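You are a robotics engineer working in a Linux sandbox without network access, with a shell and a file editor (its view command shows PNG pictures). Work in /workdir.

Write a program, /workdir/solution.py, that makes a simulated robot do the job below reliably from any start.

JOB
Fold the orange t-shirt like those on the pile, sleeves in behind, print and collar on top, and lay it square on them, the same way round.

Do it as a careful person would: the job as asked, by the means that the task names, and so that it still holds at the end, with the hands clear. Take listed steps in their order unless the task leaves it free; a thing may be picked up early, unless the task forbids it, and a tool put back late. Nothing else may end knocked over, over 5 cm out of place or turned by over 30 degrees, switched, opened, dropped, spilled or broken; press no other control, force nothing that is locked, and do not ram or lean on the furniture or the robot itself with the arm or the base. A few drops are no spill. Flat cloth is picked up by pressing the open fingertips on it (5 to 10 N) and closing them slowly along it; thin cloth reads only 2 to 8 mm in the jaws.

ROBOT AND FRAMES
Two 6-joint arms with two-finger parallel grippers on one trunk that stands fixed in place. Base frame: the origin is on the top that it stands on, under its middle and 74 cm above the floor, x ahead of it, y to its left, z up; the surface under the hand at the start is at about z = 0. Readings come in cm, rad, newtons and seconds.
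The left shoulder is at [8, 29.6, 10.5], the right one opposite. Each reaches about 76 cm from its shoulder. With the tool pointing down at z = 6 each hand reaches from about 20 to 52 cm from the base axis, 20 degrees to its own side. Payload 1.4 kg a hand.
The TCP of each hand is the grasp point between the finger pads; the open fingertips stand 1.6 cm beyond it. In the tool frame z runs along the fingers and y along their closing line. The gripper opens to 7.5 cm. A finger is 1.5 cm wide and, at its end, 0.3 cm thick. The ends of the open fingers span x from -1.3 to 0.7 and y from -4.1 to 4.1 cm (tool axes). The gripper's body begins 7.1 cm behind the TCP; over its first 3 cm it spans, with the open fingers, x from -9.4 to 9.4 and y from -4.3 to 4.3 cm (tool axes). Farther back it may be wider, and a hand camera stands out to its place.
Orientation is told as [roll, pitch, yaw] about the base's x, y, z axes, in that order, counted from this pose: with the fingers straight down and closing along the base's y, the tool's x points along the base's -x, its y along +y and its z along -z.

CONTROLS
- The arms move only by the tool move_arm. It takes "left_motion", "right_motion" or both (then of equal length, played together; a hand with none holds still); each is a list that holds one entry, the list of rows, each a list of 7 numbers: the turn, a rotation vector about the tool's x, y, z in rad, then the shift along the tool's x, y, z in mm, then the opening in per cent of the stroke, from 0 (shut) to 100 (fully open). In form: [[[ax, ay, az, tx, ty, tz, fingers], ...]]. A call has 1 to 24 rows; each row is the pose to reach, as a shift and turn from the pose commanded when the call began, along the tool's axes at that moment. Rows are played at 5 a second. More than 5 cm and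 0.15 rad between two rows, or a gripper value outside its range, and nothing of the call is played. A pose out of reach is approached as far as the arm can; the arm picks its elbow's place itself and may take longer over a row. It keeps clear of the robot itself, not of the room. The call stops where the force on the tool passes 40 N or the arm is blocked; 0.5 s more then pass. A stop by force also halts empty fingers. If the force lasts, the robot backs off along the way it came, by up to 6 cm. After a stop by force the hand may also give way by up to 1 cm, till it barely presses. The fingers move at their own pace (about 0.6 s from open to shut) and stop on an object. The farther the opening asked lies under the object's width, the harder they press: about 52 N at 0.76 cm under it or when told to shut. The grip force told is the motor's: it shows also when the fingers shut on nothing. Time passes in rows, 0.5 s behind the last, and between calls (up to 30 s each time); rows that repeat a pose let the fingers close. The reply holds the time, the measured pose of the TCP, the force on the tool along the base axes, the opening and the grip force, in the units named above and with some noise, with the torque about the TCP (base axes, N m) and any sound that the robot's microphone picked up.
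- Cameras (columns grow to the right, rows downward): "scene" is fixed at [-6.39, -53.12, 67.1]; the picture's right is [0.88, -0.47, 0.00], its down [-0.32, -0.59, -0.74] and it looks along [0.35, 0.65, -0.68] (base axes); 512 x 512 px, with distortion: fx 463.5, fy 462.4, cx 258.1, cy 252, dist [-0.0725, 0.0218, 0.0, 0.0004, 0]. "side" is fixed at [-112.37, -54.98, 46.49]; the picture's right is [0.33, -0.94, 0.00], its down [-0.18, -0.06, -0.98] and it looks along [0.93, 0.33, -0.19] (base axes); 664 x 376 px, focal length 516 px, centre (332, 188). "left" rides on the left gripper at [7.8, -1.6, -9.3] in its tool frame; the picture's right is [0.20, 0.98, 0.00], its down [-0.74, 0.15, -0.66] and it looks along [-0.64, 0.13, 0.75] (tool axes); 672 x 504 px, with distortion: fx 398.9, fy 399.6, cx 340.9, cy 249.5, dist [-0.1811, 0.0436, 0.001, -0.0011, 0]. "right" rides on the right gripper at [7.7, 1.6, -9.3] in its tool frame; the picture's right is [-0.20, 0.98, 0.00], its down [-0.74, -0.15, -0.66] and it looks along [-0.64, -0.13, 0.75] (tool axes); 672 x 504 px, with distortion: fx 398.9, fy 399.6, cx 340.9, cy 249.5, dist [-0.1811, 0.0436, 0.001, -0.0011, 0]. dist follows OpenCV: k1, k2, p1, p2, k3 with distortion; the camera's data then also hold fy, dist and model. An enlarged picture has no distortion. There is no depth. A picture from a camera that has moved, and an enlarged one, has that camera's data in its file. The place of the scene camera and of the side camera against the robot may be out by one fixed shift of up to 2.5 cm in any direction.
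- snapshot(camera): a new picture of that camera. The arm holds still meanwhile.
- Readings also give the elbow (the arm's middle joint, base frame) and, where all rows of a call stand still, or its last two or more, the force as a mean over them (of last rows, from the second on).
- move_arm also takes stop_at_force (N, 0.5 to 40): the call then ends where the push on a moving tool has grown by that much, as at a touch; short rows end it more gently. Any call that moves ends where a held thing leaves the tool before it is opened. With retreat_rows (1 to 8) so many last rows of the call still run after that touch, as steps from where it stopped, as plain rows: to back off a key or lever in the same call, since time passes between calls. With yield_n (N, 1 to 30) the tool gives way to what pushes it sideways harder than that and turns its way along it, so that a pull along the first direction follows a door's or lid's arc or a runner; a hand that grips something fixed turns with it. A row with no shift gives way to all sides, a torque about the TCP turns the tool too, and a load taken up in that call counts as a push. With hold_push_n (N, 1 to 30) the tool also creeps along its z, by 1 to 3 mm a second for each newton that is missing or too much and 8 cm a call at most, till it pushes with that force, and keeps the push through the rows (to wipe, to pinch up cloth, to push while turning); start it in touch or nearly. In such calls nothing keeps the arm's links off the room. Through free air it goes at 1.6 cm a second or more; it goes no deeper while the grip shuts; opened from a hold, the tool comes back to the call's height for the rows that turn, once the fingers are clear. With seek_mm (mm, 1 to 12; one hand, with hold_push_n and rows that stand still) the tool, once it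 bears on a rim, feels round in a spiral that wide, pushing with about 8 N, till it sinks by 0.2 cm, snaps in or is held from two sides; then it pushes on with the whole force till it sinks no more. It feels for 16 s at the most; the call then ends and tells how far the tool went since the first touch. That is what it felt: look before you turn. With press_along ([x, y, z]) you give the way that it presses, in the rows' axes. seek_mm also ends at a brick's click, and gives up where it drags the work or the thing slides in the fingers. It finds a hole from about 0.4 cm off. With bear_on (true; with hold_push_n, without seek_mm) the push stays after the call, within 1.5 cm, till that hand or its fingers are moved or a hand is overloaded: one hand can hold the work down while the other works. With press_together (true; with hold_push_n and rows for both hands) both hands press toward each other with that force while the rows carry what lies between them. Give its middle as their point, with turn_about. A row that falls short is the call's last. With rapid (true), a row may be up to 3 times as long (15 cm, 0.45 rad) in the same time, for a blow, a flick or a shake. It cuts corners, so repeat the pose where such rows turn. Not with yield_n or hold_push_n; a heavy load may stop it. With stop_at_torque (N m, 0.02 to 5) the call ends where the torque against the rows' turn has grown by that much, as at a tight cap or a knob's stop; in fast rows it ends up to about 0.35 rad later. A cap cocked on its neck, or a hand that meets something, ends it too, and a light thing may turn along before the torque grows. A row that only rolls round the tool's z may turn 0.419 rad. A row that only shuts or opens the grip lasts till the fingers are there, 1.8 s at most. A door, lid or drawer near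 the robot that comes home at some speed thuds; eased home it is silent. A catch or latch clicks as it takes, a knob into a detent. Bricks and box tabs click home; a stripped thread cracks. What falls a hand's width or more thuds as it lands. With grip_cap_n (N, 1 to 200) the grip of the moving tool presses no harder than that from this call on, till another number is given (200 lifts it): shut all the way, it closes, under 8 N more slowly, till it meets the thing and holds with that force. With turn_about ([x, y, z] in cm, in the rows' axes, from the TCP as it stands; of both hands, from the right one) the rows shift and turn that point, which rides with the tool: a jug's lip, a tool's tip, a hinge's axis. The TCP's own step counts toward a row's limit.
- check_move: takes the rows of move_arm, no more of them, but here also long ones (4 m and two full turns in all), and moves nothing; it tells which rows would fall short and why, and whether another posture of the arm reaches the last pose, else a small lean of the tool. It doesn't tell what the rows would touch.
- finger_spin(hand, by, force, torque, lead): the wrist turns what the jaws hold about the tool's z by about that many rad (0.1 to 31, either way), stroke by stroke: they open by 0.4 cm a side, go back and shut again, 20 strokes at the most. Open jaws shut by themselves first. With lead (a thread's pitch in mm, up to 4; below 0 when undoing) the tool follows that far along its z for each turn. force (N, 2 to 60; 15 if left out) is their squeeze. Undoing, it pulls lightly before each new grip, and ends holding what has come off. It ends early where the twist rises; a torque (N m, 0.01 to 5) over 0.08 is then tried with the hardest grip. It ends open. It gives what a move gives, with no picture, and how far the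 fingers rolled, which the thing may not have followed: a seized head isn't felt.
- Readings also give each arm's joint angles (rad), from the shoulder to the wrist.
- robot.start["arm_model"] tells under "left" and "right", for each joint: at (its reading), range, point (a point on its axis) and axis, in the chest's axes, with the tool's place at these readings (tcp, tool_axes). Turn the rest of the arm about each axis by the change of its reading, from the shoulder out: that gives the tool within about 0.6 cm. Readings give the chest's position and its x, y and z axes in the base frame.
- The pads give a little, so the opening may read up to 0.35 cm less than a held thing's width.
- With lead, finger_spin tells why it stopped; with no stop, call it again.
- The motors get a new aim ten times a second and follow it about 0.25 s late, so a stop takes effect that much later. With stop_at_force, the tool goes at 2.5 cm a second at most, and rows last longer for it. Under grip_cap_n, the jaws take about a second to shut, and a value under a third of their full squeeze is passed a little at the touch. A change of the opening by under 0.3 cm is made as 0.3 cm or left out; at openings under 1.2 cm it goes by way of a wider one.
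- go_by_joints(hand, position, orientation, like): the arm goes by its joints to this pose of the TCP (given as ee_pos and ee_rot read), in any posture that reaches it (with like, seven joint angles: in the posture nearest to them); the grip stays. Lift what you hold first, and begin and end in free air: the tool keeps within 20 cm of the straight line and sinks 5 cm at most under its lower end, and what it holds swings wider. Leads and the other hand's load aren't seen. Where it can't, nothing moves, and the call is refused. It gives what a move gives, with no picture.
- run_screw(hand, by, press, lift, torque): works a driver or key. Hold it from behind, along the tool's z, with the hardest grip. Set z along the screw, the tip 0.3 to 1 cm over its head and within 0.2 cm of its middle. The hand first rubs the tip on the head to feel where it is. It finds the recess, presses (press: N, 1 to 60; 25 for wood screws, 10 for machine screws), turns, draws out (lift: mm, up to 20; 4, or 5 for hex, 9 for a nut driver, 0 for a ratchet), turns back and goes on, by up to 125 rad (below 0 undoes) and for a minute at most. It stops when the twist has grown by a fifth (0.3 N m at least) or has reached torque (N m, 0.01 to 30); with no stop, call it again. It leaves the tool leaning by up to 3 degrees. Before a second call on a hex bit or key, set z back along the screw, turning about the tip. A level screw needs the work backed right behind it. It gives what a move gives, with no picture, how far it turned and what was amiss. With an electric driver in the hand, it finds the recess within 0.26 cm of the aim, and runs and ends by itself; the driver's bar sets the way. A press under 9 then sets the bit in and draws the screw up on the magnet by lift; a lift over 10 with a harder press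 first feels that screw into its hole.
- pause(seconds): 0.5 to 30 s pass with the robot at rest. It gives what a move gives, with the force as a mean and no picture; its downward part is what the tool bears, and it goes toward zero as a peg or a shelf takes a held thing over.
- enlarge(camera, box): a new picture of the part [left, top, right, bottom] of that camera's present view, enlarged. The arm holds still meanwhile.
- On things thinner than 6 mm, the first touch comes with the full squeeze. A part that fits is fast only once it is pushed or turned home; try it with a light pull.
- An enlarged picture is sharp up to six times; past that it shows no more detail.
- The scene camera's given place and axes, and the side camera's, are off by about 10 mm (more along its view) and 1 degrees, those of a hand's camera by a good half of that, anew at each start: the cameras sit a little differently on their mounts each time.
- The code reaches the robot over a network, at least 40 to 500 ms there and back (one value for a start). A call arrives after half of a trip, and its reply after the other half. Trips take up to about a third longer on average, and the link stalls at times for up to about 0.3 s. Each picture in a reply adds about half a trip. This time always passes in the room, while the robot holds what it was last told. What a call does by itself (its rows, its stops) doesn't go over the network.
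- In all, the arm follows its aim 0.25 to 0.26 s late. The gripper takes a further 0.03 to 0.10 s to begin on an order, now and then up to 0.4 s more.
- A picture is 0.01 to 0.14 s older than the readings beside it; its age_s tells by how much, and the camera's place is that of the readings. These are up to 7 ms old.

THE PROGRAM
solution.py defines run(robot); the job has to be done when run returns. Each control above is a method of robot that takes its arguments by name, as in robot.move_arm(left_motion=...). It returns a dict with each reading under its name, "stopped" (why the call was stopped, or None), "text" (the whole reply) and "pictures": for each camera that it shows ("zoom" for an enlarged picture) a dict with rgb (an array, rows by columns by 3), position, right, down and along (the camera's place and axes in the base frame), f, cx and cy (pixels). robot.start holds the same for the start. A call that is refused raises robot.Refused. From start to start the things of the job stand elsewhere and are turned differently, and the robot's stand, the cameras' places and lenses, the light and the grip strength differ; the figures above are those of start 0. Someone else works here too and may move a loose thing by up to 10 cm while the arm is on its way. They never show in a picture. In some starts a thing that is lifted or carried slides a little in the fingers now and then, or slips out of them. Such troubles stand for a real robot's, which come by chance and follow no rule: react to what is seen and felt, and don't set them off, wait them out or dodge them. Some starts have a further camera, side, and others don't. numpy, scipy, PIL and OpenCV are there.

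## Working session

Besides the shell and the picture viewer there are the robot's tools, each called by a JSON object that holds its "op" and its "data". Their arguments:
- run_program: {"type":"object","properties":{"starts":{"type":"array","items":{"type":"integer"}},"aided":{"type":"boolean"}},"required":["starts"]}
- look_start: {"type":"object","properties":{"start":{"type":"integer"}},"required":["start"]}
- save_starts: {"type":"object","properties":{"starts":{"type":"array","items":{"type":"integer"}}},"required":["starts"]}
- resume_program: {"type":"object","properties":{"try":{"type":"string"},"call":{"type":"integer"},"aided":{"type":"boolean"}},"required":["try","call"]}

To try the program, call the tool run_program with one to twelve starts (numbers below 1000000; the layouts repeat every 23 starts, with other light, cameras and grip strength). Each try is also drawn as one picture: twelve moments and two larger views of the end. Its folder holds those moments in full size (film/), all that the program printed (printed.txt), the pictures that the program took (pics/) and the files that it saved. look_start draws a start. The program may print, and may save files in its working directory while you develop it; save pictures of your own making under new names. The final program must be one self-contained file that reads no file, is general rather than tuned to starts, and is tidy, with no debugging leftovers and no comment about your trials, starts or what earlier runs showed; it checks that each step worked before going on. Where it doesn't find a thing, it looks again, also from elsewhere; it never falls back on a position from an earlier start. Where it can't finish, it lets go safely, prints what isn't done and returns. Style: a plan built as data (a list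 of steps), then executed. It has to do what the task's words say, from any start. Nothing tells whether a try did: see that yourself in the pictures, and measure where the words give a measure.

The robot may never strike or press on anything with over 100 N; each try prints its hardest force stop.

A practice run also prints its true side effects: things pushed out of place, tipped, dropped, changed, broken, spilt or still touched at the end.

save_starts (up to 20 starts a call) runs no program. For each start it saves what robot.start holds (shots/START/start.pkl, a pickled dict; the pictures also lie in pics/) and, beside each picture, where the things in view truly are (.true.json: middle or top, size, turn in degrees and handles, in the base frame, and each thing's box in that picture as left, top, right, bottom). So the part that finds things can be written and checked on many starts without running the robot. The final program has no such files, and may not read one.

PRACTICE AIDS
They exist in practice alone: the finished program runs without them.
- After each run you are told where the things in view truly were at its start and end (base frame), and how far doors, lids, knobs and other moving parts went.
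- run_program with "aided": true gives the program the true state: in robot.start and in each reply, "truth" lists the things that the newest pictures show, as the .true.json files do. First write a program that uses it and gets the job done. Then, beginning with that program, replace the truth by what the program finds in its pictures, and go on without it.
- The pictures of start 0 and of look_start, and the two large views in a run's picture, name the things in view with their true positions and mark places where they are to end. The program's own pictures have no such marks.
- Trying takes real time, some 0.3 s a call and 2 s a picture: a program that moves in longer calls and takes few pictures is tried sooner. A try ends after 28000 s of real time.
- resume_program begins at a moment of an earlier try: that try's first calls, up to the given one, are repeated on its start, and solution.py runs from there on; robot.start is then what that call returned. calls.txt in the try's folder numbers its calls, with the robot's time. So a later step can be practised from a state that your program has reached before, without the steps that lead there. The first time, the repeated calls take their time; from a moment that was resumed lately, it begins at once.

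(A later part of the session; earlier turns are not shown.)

```bash
cd /workdir && wc -l src/*.py && cat src/p1_body.py src/p2_motion.py
```

```text
    72 src/base0.py
     1 src/cfg.py
    74 src/dev.py
   144 src/dev2.py
    22 src/e1.py
    13 src/e10.py
    18 src/e11.py
    17 src/e12.py
    46 src/e13.py
    24 src/e14.py
    26 src/e15.py
    23 src/e16.py
    18 src/e17.py
    49 src/e2.py
    95 src/e3.py
   147 src/e4.py
   104 src/e5.py
    66 src/e6.py
    49 src/e7.py
    55 src/e8.py
    35 src/e9.py
    49 src/e_common.py
    78 src/kin0.py
    74 src/old_p3.py
   174 src/p1_body.py
   271 src/p2_motion.py
   115 src/p3_pictures.py
   135 src/p4_survey.py
   326 src/p5_eyes.py
   177 src/p6_shape.py
   236 src/p7_grip.py
   123 src/p8_moves.py
   120 src/p9_places.py
   258 src/pa_steps.py
    56 src/pb_plan.py
    57 src/x1.py
    66 src/x2.py
     3 src/x3.py
  3416 total
"""Unfold a crumpled t-shirt, fold it like those on the pile and lay it on them."""
import collections
import contextlib
import copy
import itertools

import cv2
import numpy as np
from scipy import linalg, ndimage, optimize
from scipy.spatial.transform import Rotation

# ---------------------------------------------------------------- the robot's body
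# Lengths are in cm, angles in rad. Joints: yaw, shoulder, elbow, wrist pitch, wrist yaw, roll.

HANDS = ("left", "right")
OTHER = {"left": "right", "right": "left"}
SIDE = {"left": 1.0, "right": -1.0}
ARM_BASE = {hand: np.array([6.0, 30.0 * SIDE[hand]]) for hand in HANDS}
SHOULDER_OUT, SHOULDER_UP = 2.0, 10.5
UPPER_ARM, FOREARM, WRIST_LINK, FOREARM_BEND = 26.4, 25.22, 7.39, 0.2398
WRIST_IN_TOOL = np.array([-4.4, 0.0, -16.63])
JOINT_LOW = {"left": np.array([-3.019, -1.536, 0.035, -1.536, -1.45, -2.059]),
             "right": np.array([-2.583, -1.536, 0.035, -1.536, -1.45, -2.059])}
JOINT_HIGH = {"left": np.array([2.583, 2.059, 3.054, 1.536, 1.45, 2.059]),
              "right": np.array([3.019, 2.059, 3.054, 1.536, 1.45, 2.059])}
JOINT_STIFFNESS = np.array([80.0, 80.0, 80.0, 10.0, 10.0, 10.0])
JOINT_FRICTION = np.array([0.006, 0.008, 0.015, 0.014, 0.019, 0.022])
JOINT_DROOP = np.array([0.0, 0.006, -0.002, -0.003, 0.0, 0.0])
STROKE, FINGER_BEYOND = 7.5, 1.6
TOOL_DOWN = np.diag([-1.0, 1.0, -1.0])
UP = np.array([0.0, 0.0, 1.0])

# Balls that cover the hand: centre in the tool's axes, radius, share of the opening added to y.
HAND_BALLS = np.array([
    [-0.3, 0.3, 0.6, 1.0, 0.5], [-0.3, -0.3, 0.6, 1.0, -0.5],
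    [-1.5, 1.0, -2.5, 1.8, 0.5], [-1.5, -1.0, -2.5, 1.8, -0.5],
    [-3.2, 1.3, -6.0, 2.6, 0.5], [-3.2, -1.3, -6.0, 2.6, -0.5],
    [-4.4, 0.0, -9.5, 4.8, 0.0], [-4.4, 0.0, -13.0, 3.5, 0.0], [-4.4, 0.0, -16.6, 3.8, 0.0],
    [-8.0, 1.4, -7.0, 2.1, 0.5], [-8.0, -1.4, -7.0, 2.1, -0.5],
    [8.8, 0.0, -10.6, 3.4, 0.0], [3.0, 0.0, -11.3, 2.0, 0.0]])
WRIST_BALL = 8
# Balls that cover the wrist link, the forearm and the upper arm: centre in the link's axes, radius.
LINK_BALLS = [np.array([[-6.3, 0.0, 7.1, 4.1]]),
              np.array([[0.0, 0.0, 25.2, 5.1], [-1.5, 0.0, 19.6, 4.0], [-3.0, 0.0, 13.0, 4.1],
                        [-4.0, 3.5, 3.9, 5.1], [-4.0, -3.5, 3.9, 5.1]]),
              np.array([[0.5, 0.0, 25.7, 5.8], [0.0, 0.0, 18.5, 4.7], [0.0, 0.0, 9.0, 4.4], [0.0, 0.0, 0.0, 5.6]])]
RADII = np.concatenate([balls[:, 3] for balls in [HAND_BALLS] + LINK_BALLS] + [[6.0]])
TRUNK_BALLS = np.array([[0, 0, 2, 5.6], [0, 0, 7, 4.8]]
                       + [[-0.37 * (z - 8), 0, z, 2.8] for z in range(12, 60, 4)]
                       + [[-19, 0, 62, 4.0], [-15, 0, 70, 8.0]], float)
STAND_BALLS = np.concatenate([TRUNK_BALLS, [[6, y, 1, 4.2] for y in (-39, -21, 21, 39)]])


def unit(v):
    return v / np.linalg.norm(v, axis=-1, keepdims=True)


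def heading(angle):
    return np.stack([np.cos(angle), np.sin(angle)], -1)


def bearing(v):
    return np.arctan2(v[..., 1], v[..., 0])


def wrap(angle):
    return (angle + np.pi) % (2 * np.pi) - np.pi


def cross(first, second):
    return first[..., 0] * second[..., 1] - first[..., 1] * second[..., 0]


def soft_excess(value, width):
    return width * np.logaddexp(0, value / width)


def at_height(xy, z):
    xy = np.asarray(xy, float)[..., :2]
    return np.concatenate([xy, np.broadcast_to(z, xy.shape[:-1])[..., None]], -1)


def spin(axis, angle):
    """Rotation matrices about the x, y or z axis (0, 1, 2) for any array of angles."""
    angle = np.asarray(angle, float)
    i, j = (axis + 1) % 3, (axis + 2) % 3
    matrix = np.zeros(angle.shape + (3, 3))
    matrix[..., axis, axis] = 1.0
    matrix[..., i, i] = matrix[..., j, j] = np.cos(angle)
    matrix[..., j, i] = np.sin(angle)
    matrix[..., i, j] = -np.sin(angle)
    return matrix


def angle_between(first, second):
    return np.arccos(np.clip(((first * second).sum((-1, -2)) - 1) / 2, -1, 1))


def joints_for(hand, position, axes):
    """The joint angles for a tool pose, and how far they stay from their limits."""
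    wrist = np.asarray(position, float) + axes @ WRIST_IN_TOOL
    out = wrist[..., :2] - ARM_BASE[hand]
    yaw = bearing(out)
    local = spin(2, -yaw) @ axes
    pitch = np.arctan2(local[..., 0, 2], local[..., 2, 2]) % (2 * np.pi)
    swing = np.arcsin(np.clip(local[..., 1, 2], -1, 1))
    across = local[..., 0, :] * np.cos(pitch)[..., None] - local[..., 2, :] * np.sin(pitch)[..., None]
    roll = np.arctan2(-across[..., 1], across[..., 0])
    ahead = np.linalg.norm(out, axis=-1) - SHOULDER_OUT - WRIST_LINK * np.sin(pitch)
    above = wrist[..., 2] - SHOULDER_UP - WRIST_LINK * np.cos(pitch)
    stretch = (ahead ** 2 + above ** 2 - UPPER_ARM ** 2 - FOREARM ** 2) / (2 * UPPER_ARM * FOREARM)
    bend = np.arccos(np.clip(stretch, -1, 1))
    shoulder = np.arctan2(ahead, above) - np.arctan2(FOREARM * np.sin(bend),
                                                     UPPER_ARM + FOREARM * np.cos(bend))
    elbow = bend + FOREARM_BEND
    joints = np.stack([yaw, shoulder, elbow, pitch - shoulder - elbow, swing, roll], -1)
    slack = np.minimum(joints - JOINT_LOW[hand], JOINT_HIGH[hand] - joints).min(-1)
    return joints, np.minimum(slack, 0.96 - stretch)


def arm_points(hand, joints):
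    """The shoulder, the elbow and both wrist joints."""
    outward = at_height(heading(joints[..., 0]), 0.0)

    def along(pitch):
        return outward * np.sin(pitch)[..., None] + UP * np.cos(pitch)[..., None]

    pitches = np.cumsum(joints[..., 1:4], -1)
    shoulder = at_height(ARM_BASE[hand], SHOULDER_UP) + SHOULDER_OUT * outward
    elbow = shoulder + UPPER_ARM * along(pitches[..., 0])
    knuckle = elbow + FOREARM * along(pitches[..., 1] - FOREARM_BEND)
    return shoulder, elbow, knuckle, knuckle + WRIST_LINK * along(pitches[..., 2])


def pose_of(hand, joints):
    """The tool's position and axes for joint angles."""
    axes = (spin(2, joints[..., 0]) @ spin(1, joints[..., 1:4].sum(-1))
            @ spin(0, -joints[..., 4]) @ spin(2, joints[..., 5]))
    return arm_points(hand, joints)[3] - axes @ WRIST_IN_TOOL, axes


def tip_of(hand, joints):
    """The place between the fingertips, and the tool's axes."""
    position, axes = pose_of(hand, joints)
    return position + FINGER_BEYOND * axes[..., 2], axes


def balls_of(hand, joints, opening=STROKE):
    """The centres of the balls (see RADII) that cover the hand and the arm."""
    position, axes = pose_of(hand, joints)
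    local = HAND_BALLS[:, :3] + np.outer(HAND_BALLS[:, 4] * opening, [0, 1, 0])
    balls = [position[..., None, :] + local @ np.swapaxes(axes, -1, -2)]
    roots, yaw = arm_points(hand, joints), spin(2, joints[..., 0])
    for link, local in zip((2, 1, 0), LINK_BALLS):
        axes = yaw @ spin(1, joints[..., 1:link + 2].sum(-1))
        balls.append(roots[link][..., None, :] + local[:, :3] @ np.swapaxes(axes, -1, -2))
    return np.concatenate(balls + [0 * position[..., None, :] + at_height(ARM_BASE[hand], 3.0)], -2)


def gaps(balls, radii, others, other_radii):
    """How far each ball is from the nearest of some others."""
    square = ((balls ** 2).sum(-1)[..., :, None] + (others ** 2).sum(-1)[..., None, :]
              - 2 * balls @ np.swapaxes(others, -1, -2))
    return (np.sqrt(np.abs(square)) - other_radii).min(-1) - radii


def gap(balls, radii, others, other_radii):
    return gaps(balls, radii, others, other_radii).min(-1)


def push_offset(hand, joints, force):
    """How far the soft joints have to be commanded past their place to push with a force (N)."""
    steps = pose_of(hand, joints + 1e-4 * np.eye(6))[0] - pose_of(hand, joints)[0]
    return steps @ force / 1e-4 / 100 / JOINT_STIFFNESS


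# ---------------------------------------------------------------- moving

class Failure(Exception):
    """A step did not work."""


class Room:
    """What the arms have to keep clear of: the table, the wall and the pile."""

    def __init__(self):
        self.walls = []
        self.edges = []
        self.pile = None

    def wall_distance(self, points):
        distance = np.full(np.shape(points)[:-1], 99.0)
        for normal, offset in self.walls:
            distance = np.minimum(distance, offset - points[..., :2] @ normal)
        return distance

    def clearance(self, points):
        """How far points on the table are from the wall, the edges and what stands on it."""
        distances = [self.wall_distance(points), np.linalg.norm(points, axis=-1) - 5.5]
        distances += [offset + 2.0 - points @ normal for normal, offset in self.edges]
        distances += [np.linalg.norm(points - base, axis=-1) - 5.0 for base in ARM_BASE.values()]
        if self.pile:
            distances.append(self.pile.distance(points))
        return np.minimum.reduce(distances)

    def overlap(self, points):
        """The cost of cloth that lies on these points, for reaching near or into things."""
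        excess = np.maximum(3.0 - self.clearance(points), 0) ** 2
        return 0.5 * excess.max(-1) + excess.mean(-1)

    def strain(self, hand, points, heights=0.0):
        """The cost of points that lie outside a hand's easy reach; at no height, for a pinch."""
        out = points - ARM_BASE[hand]
        reach = np.linalg.norm(out, axis=-1)
        near, far = (np.interp(heights, [0, 1, 28, 50, 62], limits) for limits in ([18, 14, 20, 24, 26], [50, 70, 72, 66, 56]))
        share = np.clip(-out @ ARM_BASE[hand] / (reach ** 2 + 1), 0, 1)
        excesses = [near - reach, reach - far, 8 - self.wall_distance(points),
                    11 - np.linalg.norm(ARM_BASE[hand] + share[..., None] * out, axis=-1),
                    22 - np.linalg.norm(points - ARM_BASE[OTHER[hand]], axis=-1), 4 - points[..., 0] - 0.5 * np.abs(points[..., 1]),
                    6 - self.pile.distance(points) - 3 * np.array(heights)]
        excesses += [3 - offset + points @ normal - 3 * np.array(heights) for normal, offset in self.edges]
        return sum(soft_excess(excess, 1.5) ** 2 for excess in excesses) / 3

    def awkwardness(self, left, right, heights=0.0):
        """The strain on both hands, and how near the arms come to crossing, summed along two tracks."""
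        apart = np.maximum(cross(unit(right - ARM_BASE["right"]), left - right),
                           cross(unit(left - ARM_BASE["left"]), left - right))
        return (self.strain("left", left, heights) + self.strain("right", right, heights)
                + soft_excess(11 - apart, 1.5) ** 2 / 3).sum(-1)

    def leeway(self, balls, floor=-9.0):
        """By how many cm the parts of an arm could still come nearer to things."""
        hand, fingers = slice(0, len(HAND_BALLS)), 4
        heights = balls[..., 2] - RADII
        if self.pile:
            heights = heights - self.pile.top * np.clip(1.5 - self.pile.distance(balls[..., :2]) / RADII, 0, 1)
        outward = unit(balls[..., -2, :2] - balls[..., -1, :2])
        other_shoulder = balls[..., -1:, :] * [1, -1, 1] + np.outer([5.0, 13.0], UP)
        return np.concatenate([
            (self.wall_distance(balls) - RADII)[..., :-2] - 2.5,
            gaps(balls[..., :-3, :], RADII[:-3], STAND_BALLS[:, :3], STAND_BALLS[:, 3]) - 1.5,
            gaps(balls[..., :-6, :], RADII[:-6], other_shoulder, 7.5) - 2.5,
            gaps(balls[..., hand, :], RADII[hand], balls[..., -5:, :], RADII[-5:]) - 2.0,
            heights[..., fingers:-1] - 1.5, (heights[..., hand].min(-1) - floor)[..., None],
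            ((balls[..., WRIST_BALL, :2] - balls[..., -1, :2]) * outward).sum(-1, keepdims=True) - 7.0], -1)

    def crowding(self, balls, floor=-9.0, margin=0.0):
        """By how many cm an arm comes nearer to things than it should."""
        return np.maximum(margin - self.leeway(balls, floor).min(-1), 0)


def arms_crowding(balls, others, margin=0.0):
    return np.maximum(2.0 + margin - gap(balls, RADII, others, RADII), 0)


def passable(crowding, limit):
    """Whether a way is nowhere more crowded than a limit, or than its ends are."""
    return crowding.max() <= max(limit, crowding[0] + 0.3, crowding[-1] + 0.3)


TRAVEL_HEIGHT, TRAVEL_SPEED = 11.0, 28.0
TRAVEL_WEIGHTS = np.array([1.5, 1.2, 1.0, 0.8, 0.8, 0.7])
DRAWN_IN = np.array([-0.7, 1.9, 1.2, 0.0])
PARKINGS = np.array([[yaw, *bends, 0.0, 0.0] for yaw in np.arange(-2.2, 2.3, 0.2)
                     for bends in ((-0.3, 1.6, 1.3), (-0.7, 1.9, 1.3), (-0.6, 1.3, 1.2))])


class Arms:
    """Plans the arms' ways in joint angles and plays them as rows."""

    def __init__(self, robot, room):
        self.robot, self.room = robot, room
        self.reading = robot.start
        self.random = np.random.default_rng(0)
        self.command, self.joints, self.lead, self.bias = {}, {}, {}, {}
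        self.misread = dict.fromkeys(HANDS, np.zeros(6))
        self.opening = {hand: self.width(hand) if self.reading[hand + "_finger_force"] < 5 else 0.0
                        for hand in HANDS}
        for hand in HANDS:
            self.take_over(hand)

    def width(self, hand):
        return self.reading[hand + "_width"]

    def read_pose(self, hand):
        turn = Rotation.from_euler("xyz", self.reading[hand + "_ee_rot"]).as_matrix()
        return np.array(self.reading[hand + "_ee_pos"]), turn @ TOOL_DOWN

    def measured_joints(self, hand):
        return joints_for(hand, *self.read_pose(hand))[0] + self.misread[hand]

    def measured(self, hand):
        return tip_of(hand, self.measured_joints(hand))

    def pose(self, hand):
        return tip_of(hand, self.joints[hand])

    def balls(self, hand):
        return balls_of(hand, self.joints[hand], self.opening[hand])

    def take_over(self, hand):
        """Go on from the measured pose, as the robot does at the start and after a stop."""
        self.command[hand] = self.read_pose(hand)
        self.joints[hand] = self.measured_joints(hand)
        self.lead[hand], self.bias[hand] = np.zeros(6), np.zeros(6)

    def play(self, ways, speed=20.0, openings=None, rest=0, rows=1, **options):
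        """Go through lists of joint angles together, at one speed (cm/s) or at one for each leg."""
        openings = openings or {}
        legs = max([len(way) for way in ways.values()] + [1])
        ways = {hand: np.array([self.joints[hand]] + list(ways.get(hand, [self.joints[hand]] * legs)))
                for hand in HANDS if hand in ways or hand in openings}
        fine = np.linspace(0, legs, 12 * legs + 1)

        def between(way, places):
            return np.stack([np.interp(places, np.arange(legs + 1), angles) for angles in way.T], -1)

        effort, speed = np.full(len(fine) - 1, 1e-6), np.repeat(np.broadcast_to(speed, legs), 12)
        for hand, way in ways.items():
            positions, axes = pose_of(hand, between(way, fine))
            effort = np.maximum.reduce([effort,
                                        np.linalg.norm(np.diff(positions, axis=0), axis=1) * 5 / speed,
                                        angle_between(axes[1:], axes[:-1]) / np.clip(speed / 110, 0.1, 0.3)])
        clock = np.concatenate([[0], np.cumsum(effort)])
        count = max(int(np.ceil(clock[-1])), rows)
        places = np.interp(np.linspace(0, clock[-1], count + 1)[1:], clock, fine)
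        places = np.concatenate([places, [legs] * rest])
        shares = np.minimum(np.arange(1, count + rest + 1) / count, 1)
        self.send({hand: between(way, places) for hand, way in ways.items()},
                  {hand: self.opening[hand] + shares * (openings.get(hand, self.opening[hand])
                                                        - self.opening[hand]) for hand in ways}, **options)

    def send(self, joint_rows, opening_rows, **options):
        """Play rows of joint angles, each aimed ahead by what the joints' friction holds back."""
        for first in range(0, len(next(iter(joint_rows.values()))), 24):
            motions, rapid = {}, False
            for hand in joint_rows:
                origin, frame = self.command[hand]
                rows = []
                for joints, opening in zip(joint_rows[hand][first:first + 24],
                                           opening_rows[hand][first:first + 24]):
                    self.lead[hand] = np.clip(self.lead[hand] + 1.5 * (joints - self.joints[hand]),
                                              -JOINT_FRICTION, JOINT_FRICTION)
                    aim = np.clip(joints + self.lead[hand] + self.bias[hand] + JOINT_DROOP - self.misread[hand],
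                                  JOINT_LOW[hand] + 0.02, JOINT_HIGH[hand] - 0.02)
                    position, axes = pose_of(hand, aim)
                    rapid |= bool(np.linalg.norm(position - self.command[hand][0]) > 4.8
                                  or angle_between(axes, self.command[hand][1]) > 0.145)
                    self.joints[hand], self.opening[hand] = joints, float(opening)
                    self.command[hand] = position, axes
                    rows.append([*Rotation.from_matrix(frame.T @ axes).as_rotvec().tolist(),
                                 *(10 * frame.T @ (position - origin)).tolist(),
                                 float(np.clip(100 * opening / STROKE, 0, 100))])
                motions[hand + "_motion"] = [rows]
            self.reading = self.robot.move_arm(**motions, **options, **({"rapid": True} if rapid else {}))
            if self.reading["stopped"] or "out of reach" in self.reading["text"]:
                reason = self.reading["stopped"] or "a pose was out of reach"
                for hand in joint_rows:
                    self.settle(hand)
                raise Failure(reason)

    def settle(self, hand):
        """After a call that ended early, command the pose that the hand is in."""
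        self.take_over(hand)
        try:
            self.reading = self.robot.go_by_joints(hand=hand, position=list(self.reading[hand + "_ee_pos"]),
                                                   orientation=list(self.reading[hand + "_ee_rot"]))
        except self.robot.Refused:
            pass

    def trim(self, hands, tolerance=0.3):
        """Take out what the soft joints have stayed short of their aim."""
        hands = [hand for hand in hands
                 if np.linalg.norm(self.measured(hand)[0] - self.pose(hand)[0]) > tolerance]
        for hand in hands:
            error = np.clip(self.joints[hand] - self.measured_joints(hand), -0.08, 0.08)
            self.bias[hand] = self.bias[hand] + error
            self.lead[hand] = np.where(error * np.sign(self.lead[hand]) < -0.006,
                                       -0.4 * self.lead[hand], self.lead[hand])
        if hands:
            self.play({hand: [self.joints[hand]] for hand in hands})

    def curves(self, hand, start, goal, spread):
        """Smooth ways to joint angles that keep clear of the room, as (cost, way, balls), the best first."""
        share = np.linspace(0, 1, 33)[:, None]
        guides = np.tile(start + np.array([[1 / 3], [2 / 3]]) * (goal - start), (150, 1, 1))
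        guides[1::3, :, 1:5] += self.random.uniform(0.3, 1.5, (50, 1, 1)) * (DRAWN_IN - guides[1::3, :, 1:5])
        noise = self.random.normal(size=(150, 1, 6)) + 0.6 * self.random.normal(size=(150, 2, 6))
        guides += noise * np.linspace(0, spread, 150)[:, None, None]
        ways = ((1 - share) ** 3 * start + share ** 3 * goal
                + 3 * share * (1 - share) * ((1 - share) * guides[:, :1] + share * guides[:, 1:]))
        ways = np.clip(ways, np.minimum.reduce([JOINT_LOW[hand] + [0.1, 0.1, 0.5, 0.1, 0.1, 0.1], start, goal]),
                       np.maximum.reduce([JOINT_HIGH[hand] - 0.1, start, goal]))
        balls = balls_of(hand, ways)
        tips = balls[..., :2, :].mean(-2)
        low = np.minimum.reduce([end[2] - 2.0 + 0.7 * np.linalg.norm((tips - end)[..., :2], axis=-1)
                                 for end in tips[0, [0, -1]]])
        crowding = self.room.crowding(balls, np.minimum(TRAVEL_HEIGHT, low) - 2.0, 2.0)
        cost = np.linalg.norm(np.diff(ways, axis=1) * TRAVEL_WEIGHTS, axis=-1).sum(-1) + 0.3 * crowding.sum(-1)
        return [(cost[i], ways[i], balls[i]) for i in np.argsort(cost) if passable(crowding[i], 2.3)]

    def ways_between(self, starts, goals):
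        """Ways to joint angles for one or both arms at once that clear the room and each other, if there are any."""
        for spread in (0.7, 1.2, 1.8):
            choices = [self.curves(hand, starts[hand], goals[hand], spread)[:150 if len(goals) == 1 else 12]
                       if hand in goals else [(0.0, None, balls_of(hand, starts[hand]))] for hand in HANDS]
            pairs = [(left, right, arms_crowding(left[2], right[2], 2.0)) for left, right in itertools.product(*choices)]
            pairs = [pair for pair in pairs if passable(pair[2], 2.0)]
            if pairs:
                pair = min(pairs, key=lambda pair: pair[0][0] + pair[1][0] + 0.3 * pair[2].sum())
                return {hand: way[1][1:] for hand, way in zip(HANDS, pair) if hand in goals}
        return None

    def parking(self, hand, balls, radii):
        """A drawn-back posture that keeps away from balls that stand for the other arm's work."""
        balls, radii = balls.reshape(-1, 3), np.broadcast_to(radii, balls.shape[:-1]).ravel()
        postures = np.concatenate([PARKINGS, [self.joints[hand]]])
        parked = balls_of(hand, postures)
        cost = (3.0 * self.room.crowding(parked, 10.0, 2.0) + 9.0 * (SIDE[hand] * postures[:, 0] < -1.3)
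                + np.linalg.norm(np.maximum(11.0 - gaps(parked, RADII, balls, radii)[:, :-2], 0), axis=1)
                + np.linalg.norm((postures - self.joints[hand]) * TRAVEL_WEIGHTS, axis=1))
        return postures[cost.argmin()]

    def detours(self, goals):
        """Series of stages that lead to the goals: at once, one arm after the other, or by way of parking."""
        yield [goals]
        parked = {hand: {hand: self.parking(hand, balls_of(other, np.linspace(self.joints[other], goals[other], 5)), RADII)}
                  for hand, other in OTHER.items()}
        for count in range(3):
            for first, second in OTHER.items():
                for waiting in itertools.permutations((second, first)[:count]):
                    yield [parked[hand] for hand in waiting] + [{first: goals[first]}, {second: goals[second]}]

    def travel(self, goals, openings):
        """Move both arms to joint angles through free air."""
        for stages in self.detours(goals):
            starts, legs = dict(self.joints), []
            for stage in stages:
                legs.append(all(legs) and self.ways_between(starts, stage))
                starts.update(stage)
            if all(legs):
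                for leg in legs:
                    self.play(leg, TRAVEL_SPEED, {hand: openings[hand] for hand in leg if hand in openings})
                return
        raise Failure("there is no clear way for the arms")
```

```bash
cd /workdir && cat src/p7_grip.py
```

```text
# ---------------------------------------------------------------- handling cloth

def stop(place, height, turn=0.0, lean=(0.0, 0.0), give=0.3, speed=15.0):
    """A point on the fingertips' path.

    The tool has turned about the vertical by `turn` and its fingers lean by the level vector `lean`.
    The hands may stray by about `give` cm together, and they get there at `speed` cm/s."""
    return np.array([*place[:2], height, turn, *lean, give, speed])


def upright(axes):
    """The tool's axes with the fingers swung straight down."""
    swing = unit(np.cross(axes[:, 2], -UP) + 1e-9) * np.arccos(np.clip(-axes[2, 2], -1, 1))
    return Rotation.from_rotvec(swing).as_matrix() @ axes


class Route:
    """Joint angles that take one or both hands along paths of stops, clear of the room and each other."""

    def __init__(self, room, paths, starts, axes):
        self.room, self.hands, self.axes = room, list(paths), axes
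        stops = np.stack([[stop(tip[:2], tip[2])] + list(paths[hand])
                          for hand in paths for tip in tip_of(hand, starts[hand])[:1]], 1)
        steps = np.diff(stops, axis=0)
        counts = np.maximum(np.linalg.norm(steps[..., :3], axis=-1) / 6, np.abs(steps[..., 3]) / 0.3).max(1).astype(int) + 1
        stages = np.array([start + step * (index + 1) / count
                           for start, step, count in zip(stops, steps, counts) for index in range(count)])
        self.aims, self.speeds = stages[..., :3], np.repeat(stops[1:, 0, 7], counts)
        self.give = np.minimum(stages[:, 0, 6:7], [99.0, 99.0, 1.5])
        leans = Rotation.from_rotvec(np.cross(at_height(stages[..., 4:6], 0.0), UP).reshape(-1, 3)).as_matrix()
        self.wishes = leans.reshape(len(stages), -1, 3, 3) @ spin(2, stages[..., 3]) @ [axes[hand] for hand in paths]
        first = np.array([starts[hand] for hand in paths])
        yaws = np.unwrap(bearing(np.concatenate([stops[:1], stages])[..., :2] - [ARM_BASE[hand] for hand in paths]), axis=0)
        joints = np.tile(first, (len(stages), 1, 1))
        joints[..., 0] += yaws[1:] - yaws[0]
        joints[..., 5] = np.clip(joints[..., 5] + yaws[1:] - yaws[0] - stages[..., 3], -1.9, 1.9)
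        joints = self.improve(first, joints)
        self.ways = {hand: joints[:, index] for index, hand in enumerate(paths)}
        position, turn, leeway = self.measure(joints)
        self.cost = (self.misfits(joints) ** 2).sum(-1).mean() / 10
        self.possible = leeway.min() > -0.8 and np.abs(position).max() < 3.5

    def measure(self, joints):
        """For each stage: the misses in position and in turn, both weighted, and the leeways in cm."""
        tips, balls, turn, leeway = [], [], [], []
        for index, hand in enumerate(self.hands):
            own = joints[..., index, :]
            tip, axes = tip_of(hand, own)
            tips.append(tip)
            balls.append(balls_of(hand, own, 1.0))
            turn += [3.0 * (axes - self.wishes[:, index])[..., 1], 2.0 * (axes - self.wishes[:, index])[..., 2]]
            leeway += [self.room.leeway(balls[-1]),
                       50 * (np.minimum(own - JOINT_LOW[hand] - [0, 0, 0.4, 0, 0, 0], JOINT_HIGH[hand] - own) - 0.07)]
        misses = [tip - self.aims[:, index] for index, tip in enumerate(tips)]
        position = [miss / self.give for miss in misses]
        if len(tips) == 2:
            span = np.linalg.norm(self.aims[:, 0] - self.aims[:, 1], axis=-1)
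            position += [(misses[0] - misses[1]) / self.give,
                         (np.linalg.norm(tips[0] - tips[1], axis=-1) - span)[..., None] / 0.2]
            leeway += [gaps(own, RADII, other, RADII) - 2.0 for own, other in (balls, balls[::-1])]
        return [np.concatenate(part, -1) for part in (position, turn, leeway)]

    def misfits(self, joints):
        position, turn, leeway = self.measure(joints)
        return np.concatenate([position, turn, 2.0 * soft_excess(0.7 - leeway, 0.6)], -1)

    def improve(self, first, joints):
        """Damped Gauss-Newton steps on the misfits and on the joints' motion from stage to stage."""
        count, size = len(joints), first.size
        probes = 1e-4 * np.eye(size + 1, size, -1).reshape(-1, 1, *first.shape)
        weights = np.tile(4.0 * TRAVEL_WEIGHTS, len(first))
        motion = np.kron(np.eye(count) - np.eye(count, k=-1), np.diag(weights))
        for damping in np.geomspace(10, 300, 28):
            misfits = self.misfits(joints + probes)
            slopes = np.swapaxes(misfits[1:] - misfits[0], 0, 1) / 1e-4
            moved = (np.diff(joints, axis=0, prepend=first[None]).reshape(count, size) * weights).ravel()
            matrix = linalg.block_diag(*(slopes @ np.swapaxes(slopes, 1, 2) + damping * np.eye(size)))
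            step = np.linalg.solve(matrix + motion.T @ motion, (slopes @ misfits[0][..., None]).ravel() + moved @ motion)
            step = step.reshape(joints.shape)
            joints = joints - step / np.maximum(np.abs(step).max(-1, keepdims=True) * np.sqrt(damping), 1)
        return joints


class Grip:
    """A pinch at the cloth's edge that takes in `bite` cm of it, and the path to take it along."""

    def __init__(self, edge, inward, path=(), bite=2.8, slack=0.3, opening=4.0, height=0.0, tilt=0.0, advance=0.35):
        self.inward, self.path, self.slack, self.opening = unit(inward), path, slack, opening
        self.height, self.tilt, self.advance = height, tilt, advance * opening * (height < 1.0)
        self.point, self.taut = edge + (bite - opening / 2) * self.inward, False

    def postures(self, hand, room, half_turn):
        """Ways to set both fingertips down, as joint angles high, low, down and shut, with their costs."""
        turns, leans = (values.ravel() for values in np.meshgrid(np.linspace(-1, 1, 5), np.radians(np.arange(-48, 49, 4))))
        yaws = bearing(self.inward) + turns * self.slack + (half_turn - 0.5) * np.pi
        axes = (spin(2, yaws) @ spin(0, (1 - 2 * half_turn) * self.tilt) @ spin(1, leans) @ TOOL_DOWN)[:, None]
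        tips = at_height(self.point + np.outer([0, 0, self.advance], self.inward), self.height + np.array([4.0, 0, 0]))
        joints, slack = joints_for(hand, tips - FINGER_BEYOND * axes[..., 2], axes)
        good = (slack.min(1) > 0.07) & (self.height > 1.0 or room.clearance(self.point - self.opening / 2 * self.inward) > 1.0)
        joints = np.clip([[2.2, -1.2, 0], *np.eye(3)] @ joints[good], JOINT_LOW[hand] + 0.07, JOINT_HIGH[hand] - 0.07)
        crowding = room.crowding(balls_of(hand, joints[:, ::2], self.opening)).max(-1, initial=0)
        path = np.array([stop(self.point, 0.0)] + self.path)
        yaws = np.unwrap(bearing(path[:, :2] - ARM_BASE[hand]))
        rolls = joints[:, 2, 5:] + yaws - yaws[0] - path[:, 3]
        cost = (2.0 * leans[good] ** 2 + 0.4 * turns[good] ** 2 + 1.5 * crowding
                + (0.05 * rolls ** 2 + 2.0 * np.maximum(np.abs(rolls) - 1.6, 0) ** 2).max(1, initial=0))
        best = [index for index in np.argsort(cost) if crowding[index] < 0.8][:60]
        return joints[best], cost[best]


def pinch_choices(room, grips):
    """For grips given by hand, the best postures for each way round of the tools, as (cost, postures by hand)."""
    for pair in itertools.product(*([grip.postures(hand, room, half) for half in (0, 1)] for hand, grip in grips.items())):
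        ways, costs = zip(*pair)
        cost = costs[0]
        if len(grips) == 2:
            first, second = (balls_of(hand, way[:, ::2], grips[hand].opening) for hand, way in zip(grips, ways))
            crowding = arms_crowding(first[:, None], second[None], 4.0).max(-1, initial=0)
            cost = np.where(crowding < 4.0, costs[0][:, None] + costs[1] + 0.15 * crowding, np.inf)
        if np.isfinite(cost).any():
            picks = np.unravel_index(cost.argmin(), cost.shape)
            yield cost.min(), {hand: way[pick] for hand, way, pick in zip(grips, ways, picks)}


class Move:
    """The best way to take one of several sets of grips, each given by hand, along their paths."""

    def __init__(self, room, options, tries=4):
        choices = sorted(((cost, postures, grips) for grips in options for cost, postures in pinch_choices(room, grips)),
                         key=lambda choice: choice[0])
        self.cost = np.inf
        for cost, postures, grips in choices[:tries]:
            if np.isfinite(self.cost) and cost > choices[0][0] + 0.4:
                break
            route = Route(room, {hand: grip.path for hand, grip in grips.items()},
                          {hand: way[3] + (way[1] - way[2]) / 2 for hand, way in postures.items()},
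                          {hand: upright(pose_of(hand, way[3])[1]) for hand, way in postures.items()})
            if route.possible and cost + route.cost < self.cost:
                self.cost, self.grips, self.postures, self.route = cost + route.cost, grips, postures, route
        if not np.isfinite(self.cost):
            raise Failure("the arms do not reach or have no room for the move")


def possible(room, options):
    """The move for some sets of grips, if there is one."""
    try:
        return Move(room, options)
    except Failure:
        return None


PINCH_FORCE, EMPTY_WIDTH = 4.0, 0.08
TAUT_LAG, WIDEST_SPAN = 3.5, 56.0


def pinch(arms, move):
    """Press the open fingertips on the cloth, close them slowly along it and lift them a little."""
    grips, ways = move.grips, move.postures

    def pressing(hand, joints, force):
        return joints + push_offset(hand, joints, -force * UP)

    arms.travel({hand: ways[hand][0] if hand in grips else
                 arms.parking(hand, balls_of(other, np.concatenate([ways[other], move.route.ways[other]])), RADII + 4.0)
                 for hand, other in OTHER.items()}, {hand: grip.opening for hand, grip in grips.items()})
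    arms.play({hand: [way[1]] for hand, way in ways.items()})
    arms.trim(grips)
    arms.play({hand: [way[2], pressing(hand, way[2], PINCH_FORCE)] for hand, way in ways.items()}, 8.0)
    arms.play({hand: [pressing(hand, way[3], PINCH_FORCE + 2)] for hand, way in ways.items()},
              openings=dict.fromkeys(grips, 0.0), rows=7)
    arms.play({hand: [way[3], way[3] + (way[1] - way[2]) / 2] for hand, way in ways.items()})
    if min(arms.width(hand) for hand in grips) < EMPTY_WIDTH:
        raise Failure("a pinch took no cloth")


def go_along(arms, paths, axes):
    """Take hands along paths from where they are, with their turns counted from some axes."""
    route = Route(arms.room, paths, arms.joints, axes)
    arms.play(route.ways, route.speeds)


def go_taut(arms, move):
    """Go to the paths' second stops, part the hands till the cloth holds them back, and go on at that span."""
    paths = np.array([grip.path for grip in move.grips.values()])
    middle, axes = paths[..., :3].mean(0), move.route.axes

    def apart(pose):
        return np.linalg.norm(pose("left")[0] - pose("right")[0])

    def go(stops, spans):
        paths[:, stops, :3] = middle[stops] + np.reshape(spans, (-1, 1)) / 2 * unit(paths[:, stops, :3] - middle[stops])
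        go_along(arms, dict(zip(move.grips, paths[:, stops])), axes)

    span = apart(arms.pose) + 6.0
    go([0, 1], [span - 5.0, span])
    axes = {hand: spin(2, paths[0, 1, 3]) @ axes[hand] for hand in axes}
    paths[..., 3] = 0.0
    while span < WIDEST_SPAN and apart(arms.pose) - apart(arms.measured) < TAUT_LAG:
        span = min(span + 7.0, WIDEST_SPAN)
        go([1], span)
    go(slice(2, None), apart(arms.measured) + np.r_[np.full(paths.shape[1] - 4, 1.0), 0.3, -0.3])


def release(arms, hands):
    """Open the fingers a little and draw them out of the cloth, backward and then up."""
    with contextlib.suppress(Failure):
        arms.play({}, openings=dict.fromkeys(hands, 2.5))
    paths = {}
    for hand in hands:
        tip, axes = arms.pose(hand)
        paths[hand] = [stop(place, place[2], give=give, speed=12)
                       for place, give in ((tip - 4 * axes[:, 2], 0.5), (tip - 5 * axes[:, 2] + 4 * UP, 2.0))]
    with contextlib.suppress(Failure):
        go_along(arms, paths, {hand: arms.pose(hand)[1] for hand in hands})


def perform(arms, move):
    pinch(arms, move)
    if any(grip.taut for grip in move.grips.values()):
        go_taut(arms, move)
    else:
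        arms.play(move.route.ways, move.route.speeds)
    release(arms, move.grips)


def let_go(arms, place):
    """Lower whatever is held up toward a free place on the table, and take the hands off it."""
    tips = {hand: arms.pose(hand)[0] for hand in HANDS if arms.opening[hand] < STROKE - 0.5}
    if any(tip[2] > 10 and EMPTY_WIDTH < arms.width(hand) < 2.0 for hand, tip in tips.items()):
        shift = at_height(place, 0.0) - np.mean(list(tips.values()), 0)
        go_along(arms, {hand: [stop(tip + 0.7 * shift, 0.8 * tip[2], give=4), stop(tip + shift, 8.0, give=4)]
                        for hand, tip in tips.items()}, {hand: upright(arms.pose(hand)[1]) for hand in tips})
    if tips:
        release(arms, tips)
```

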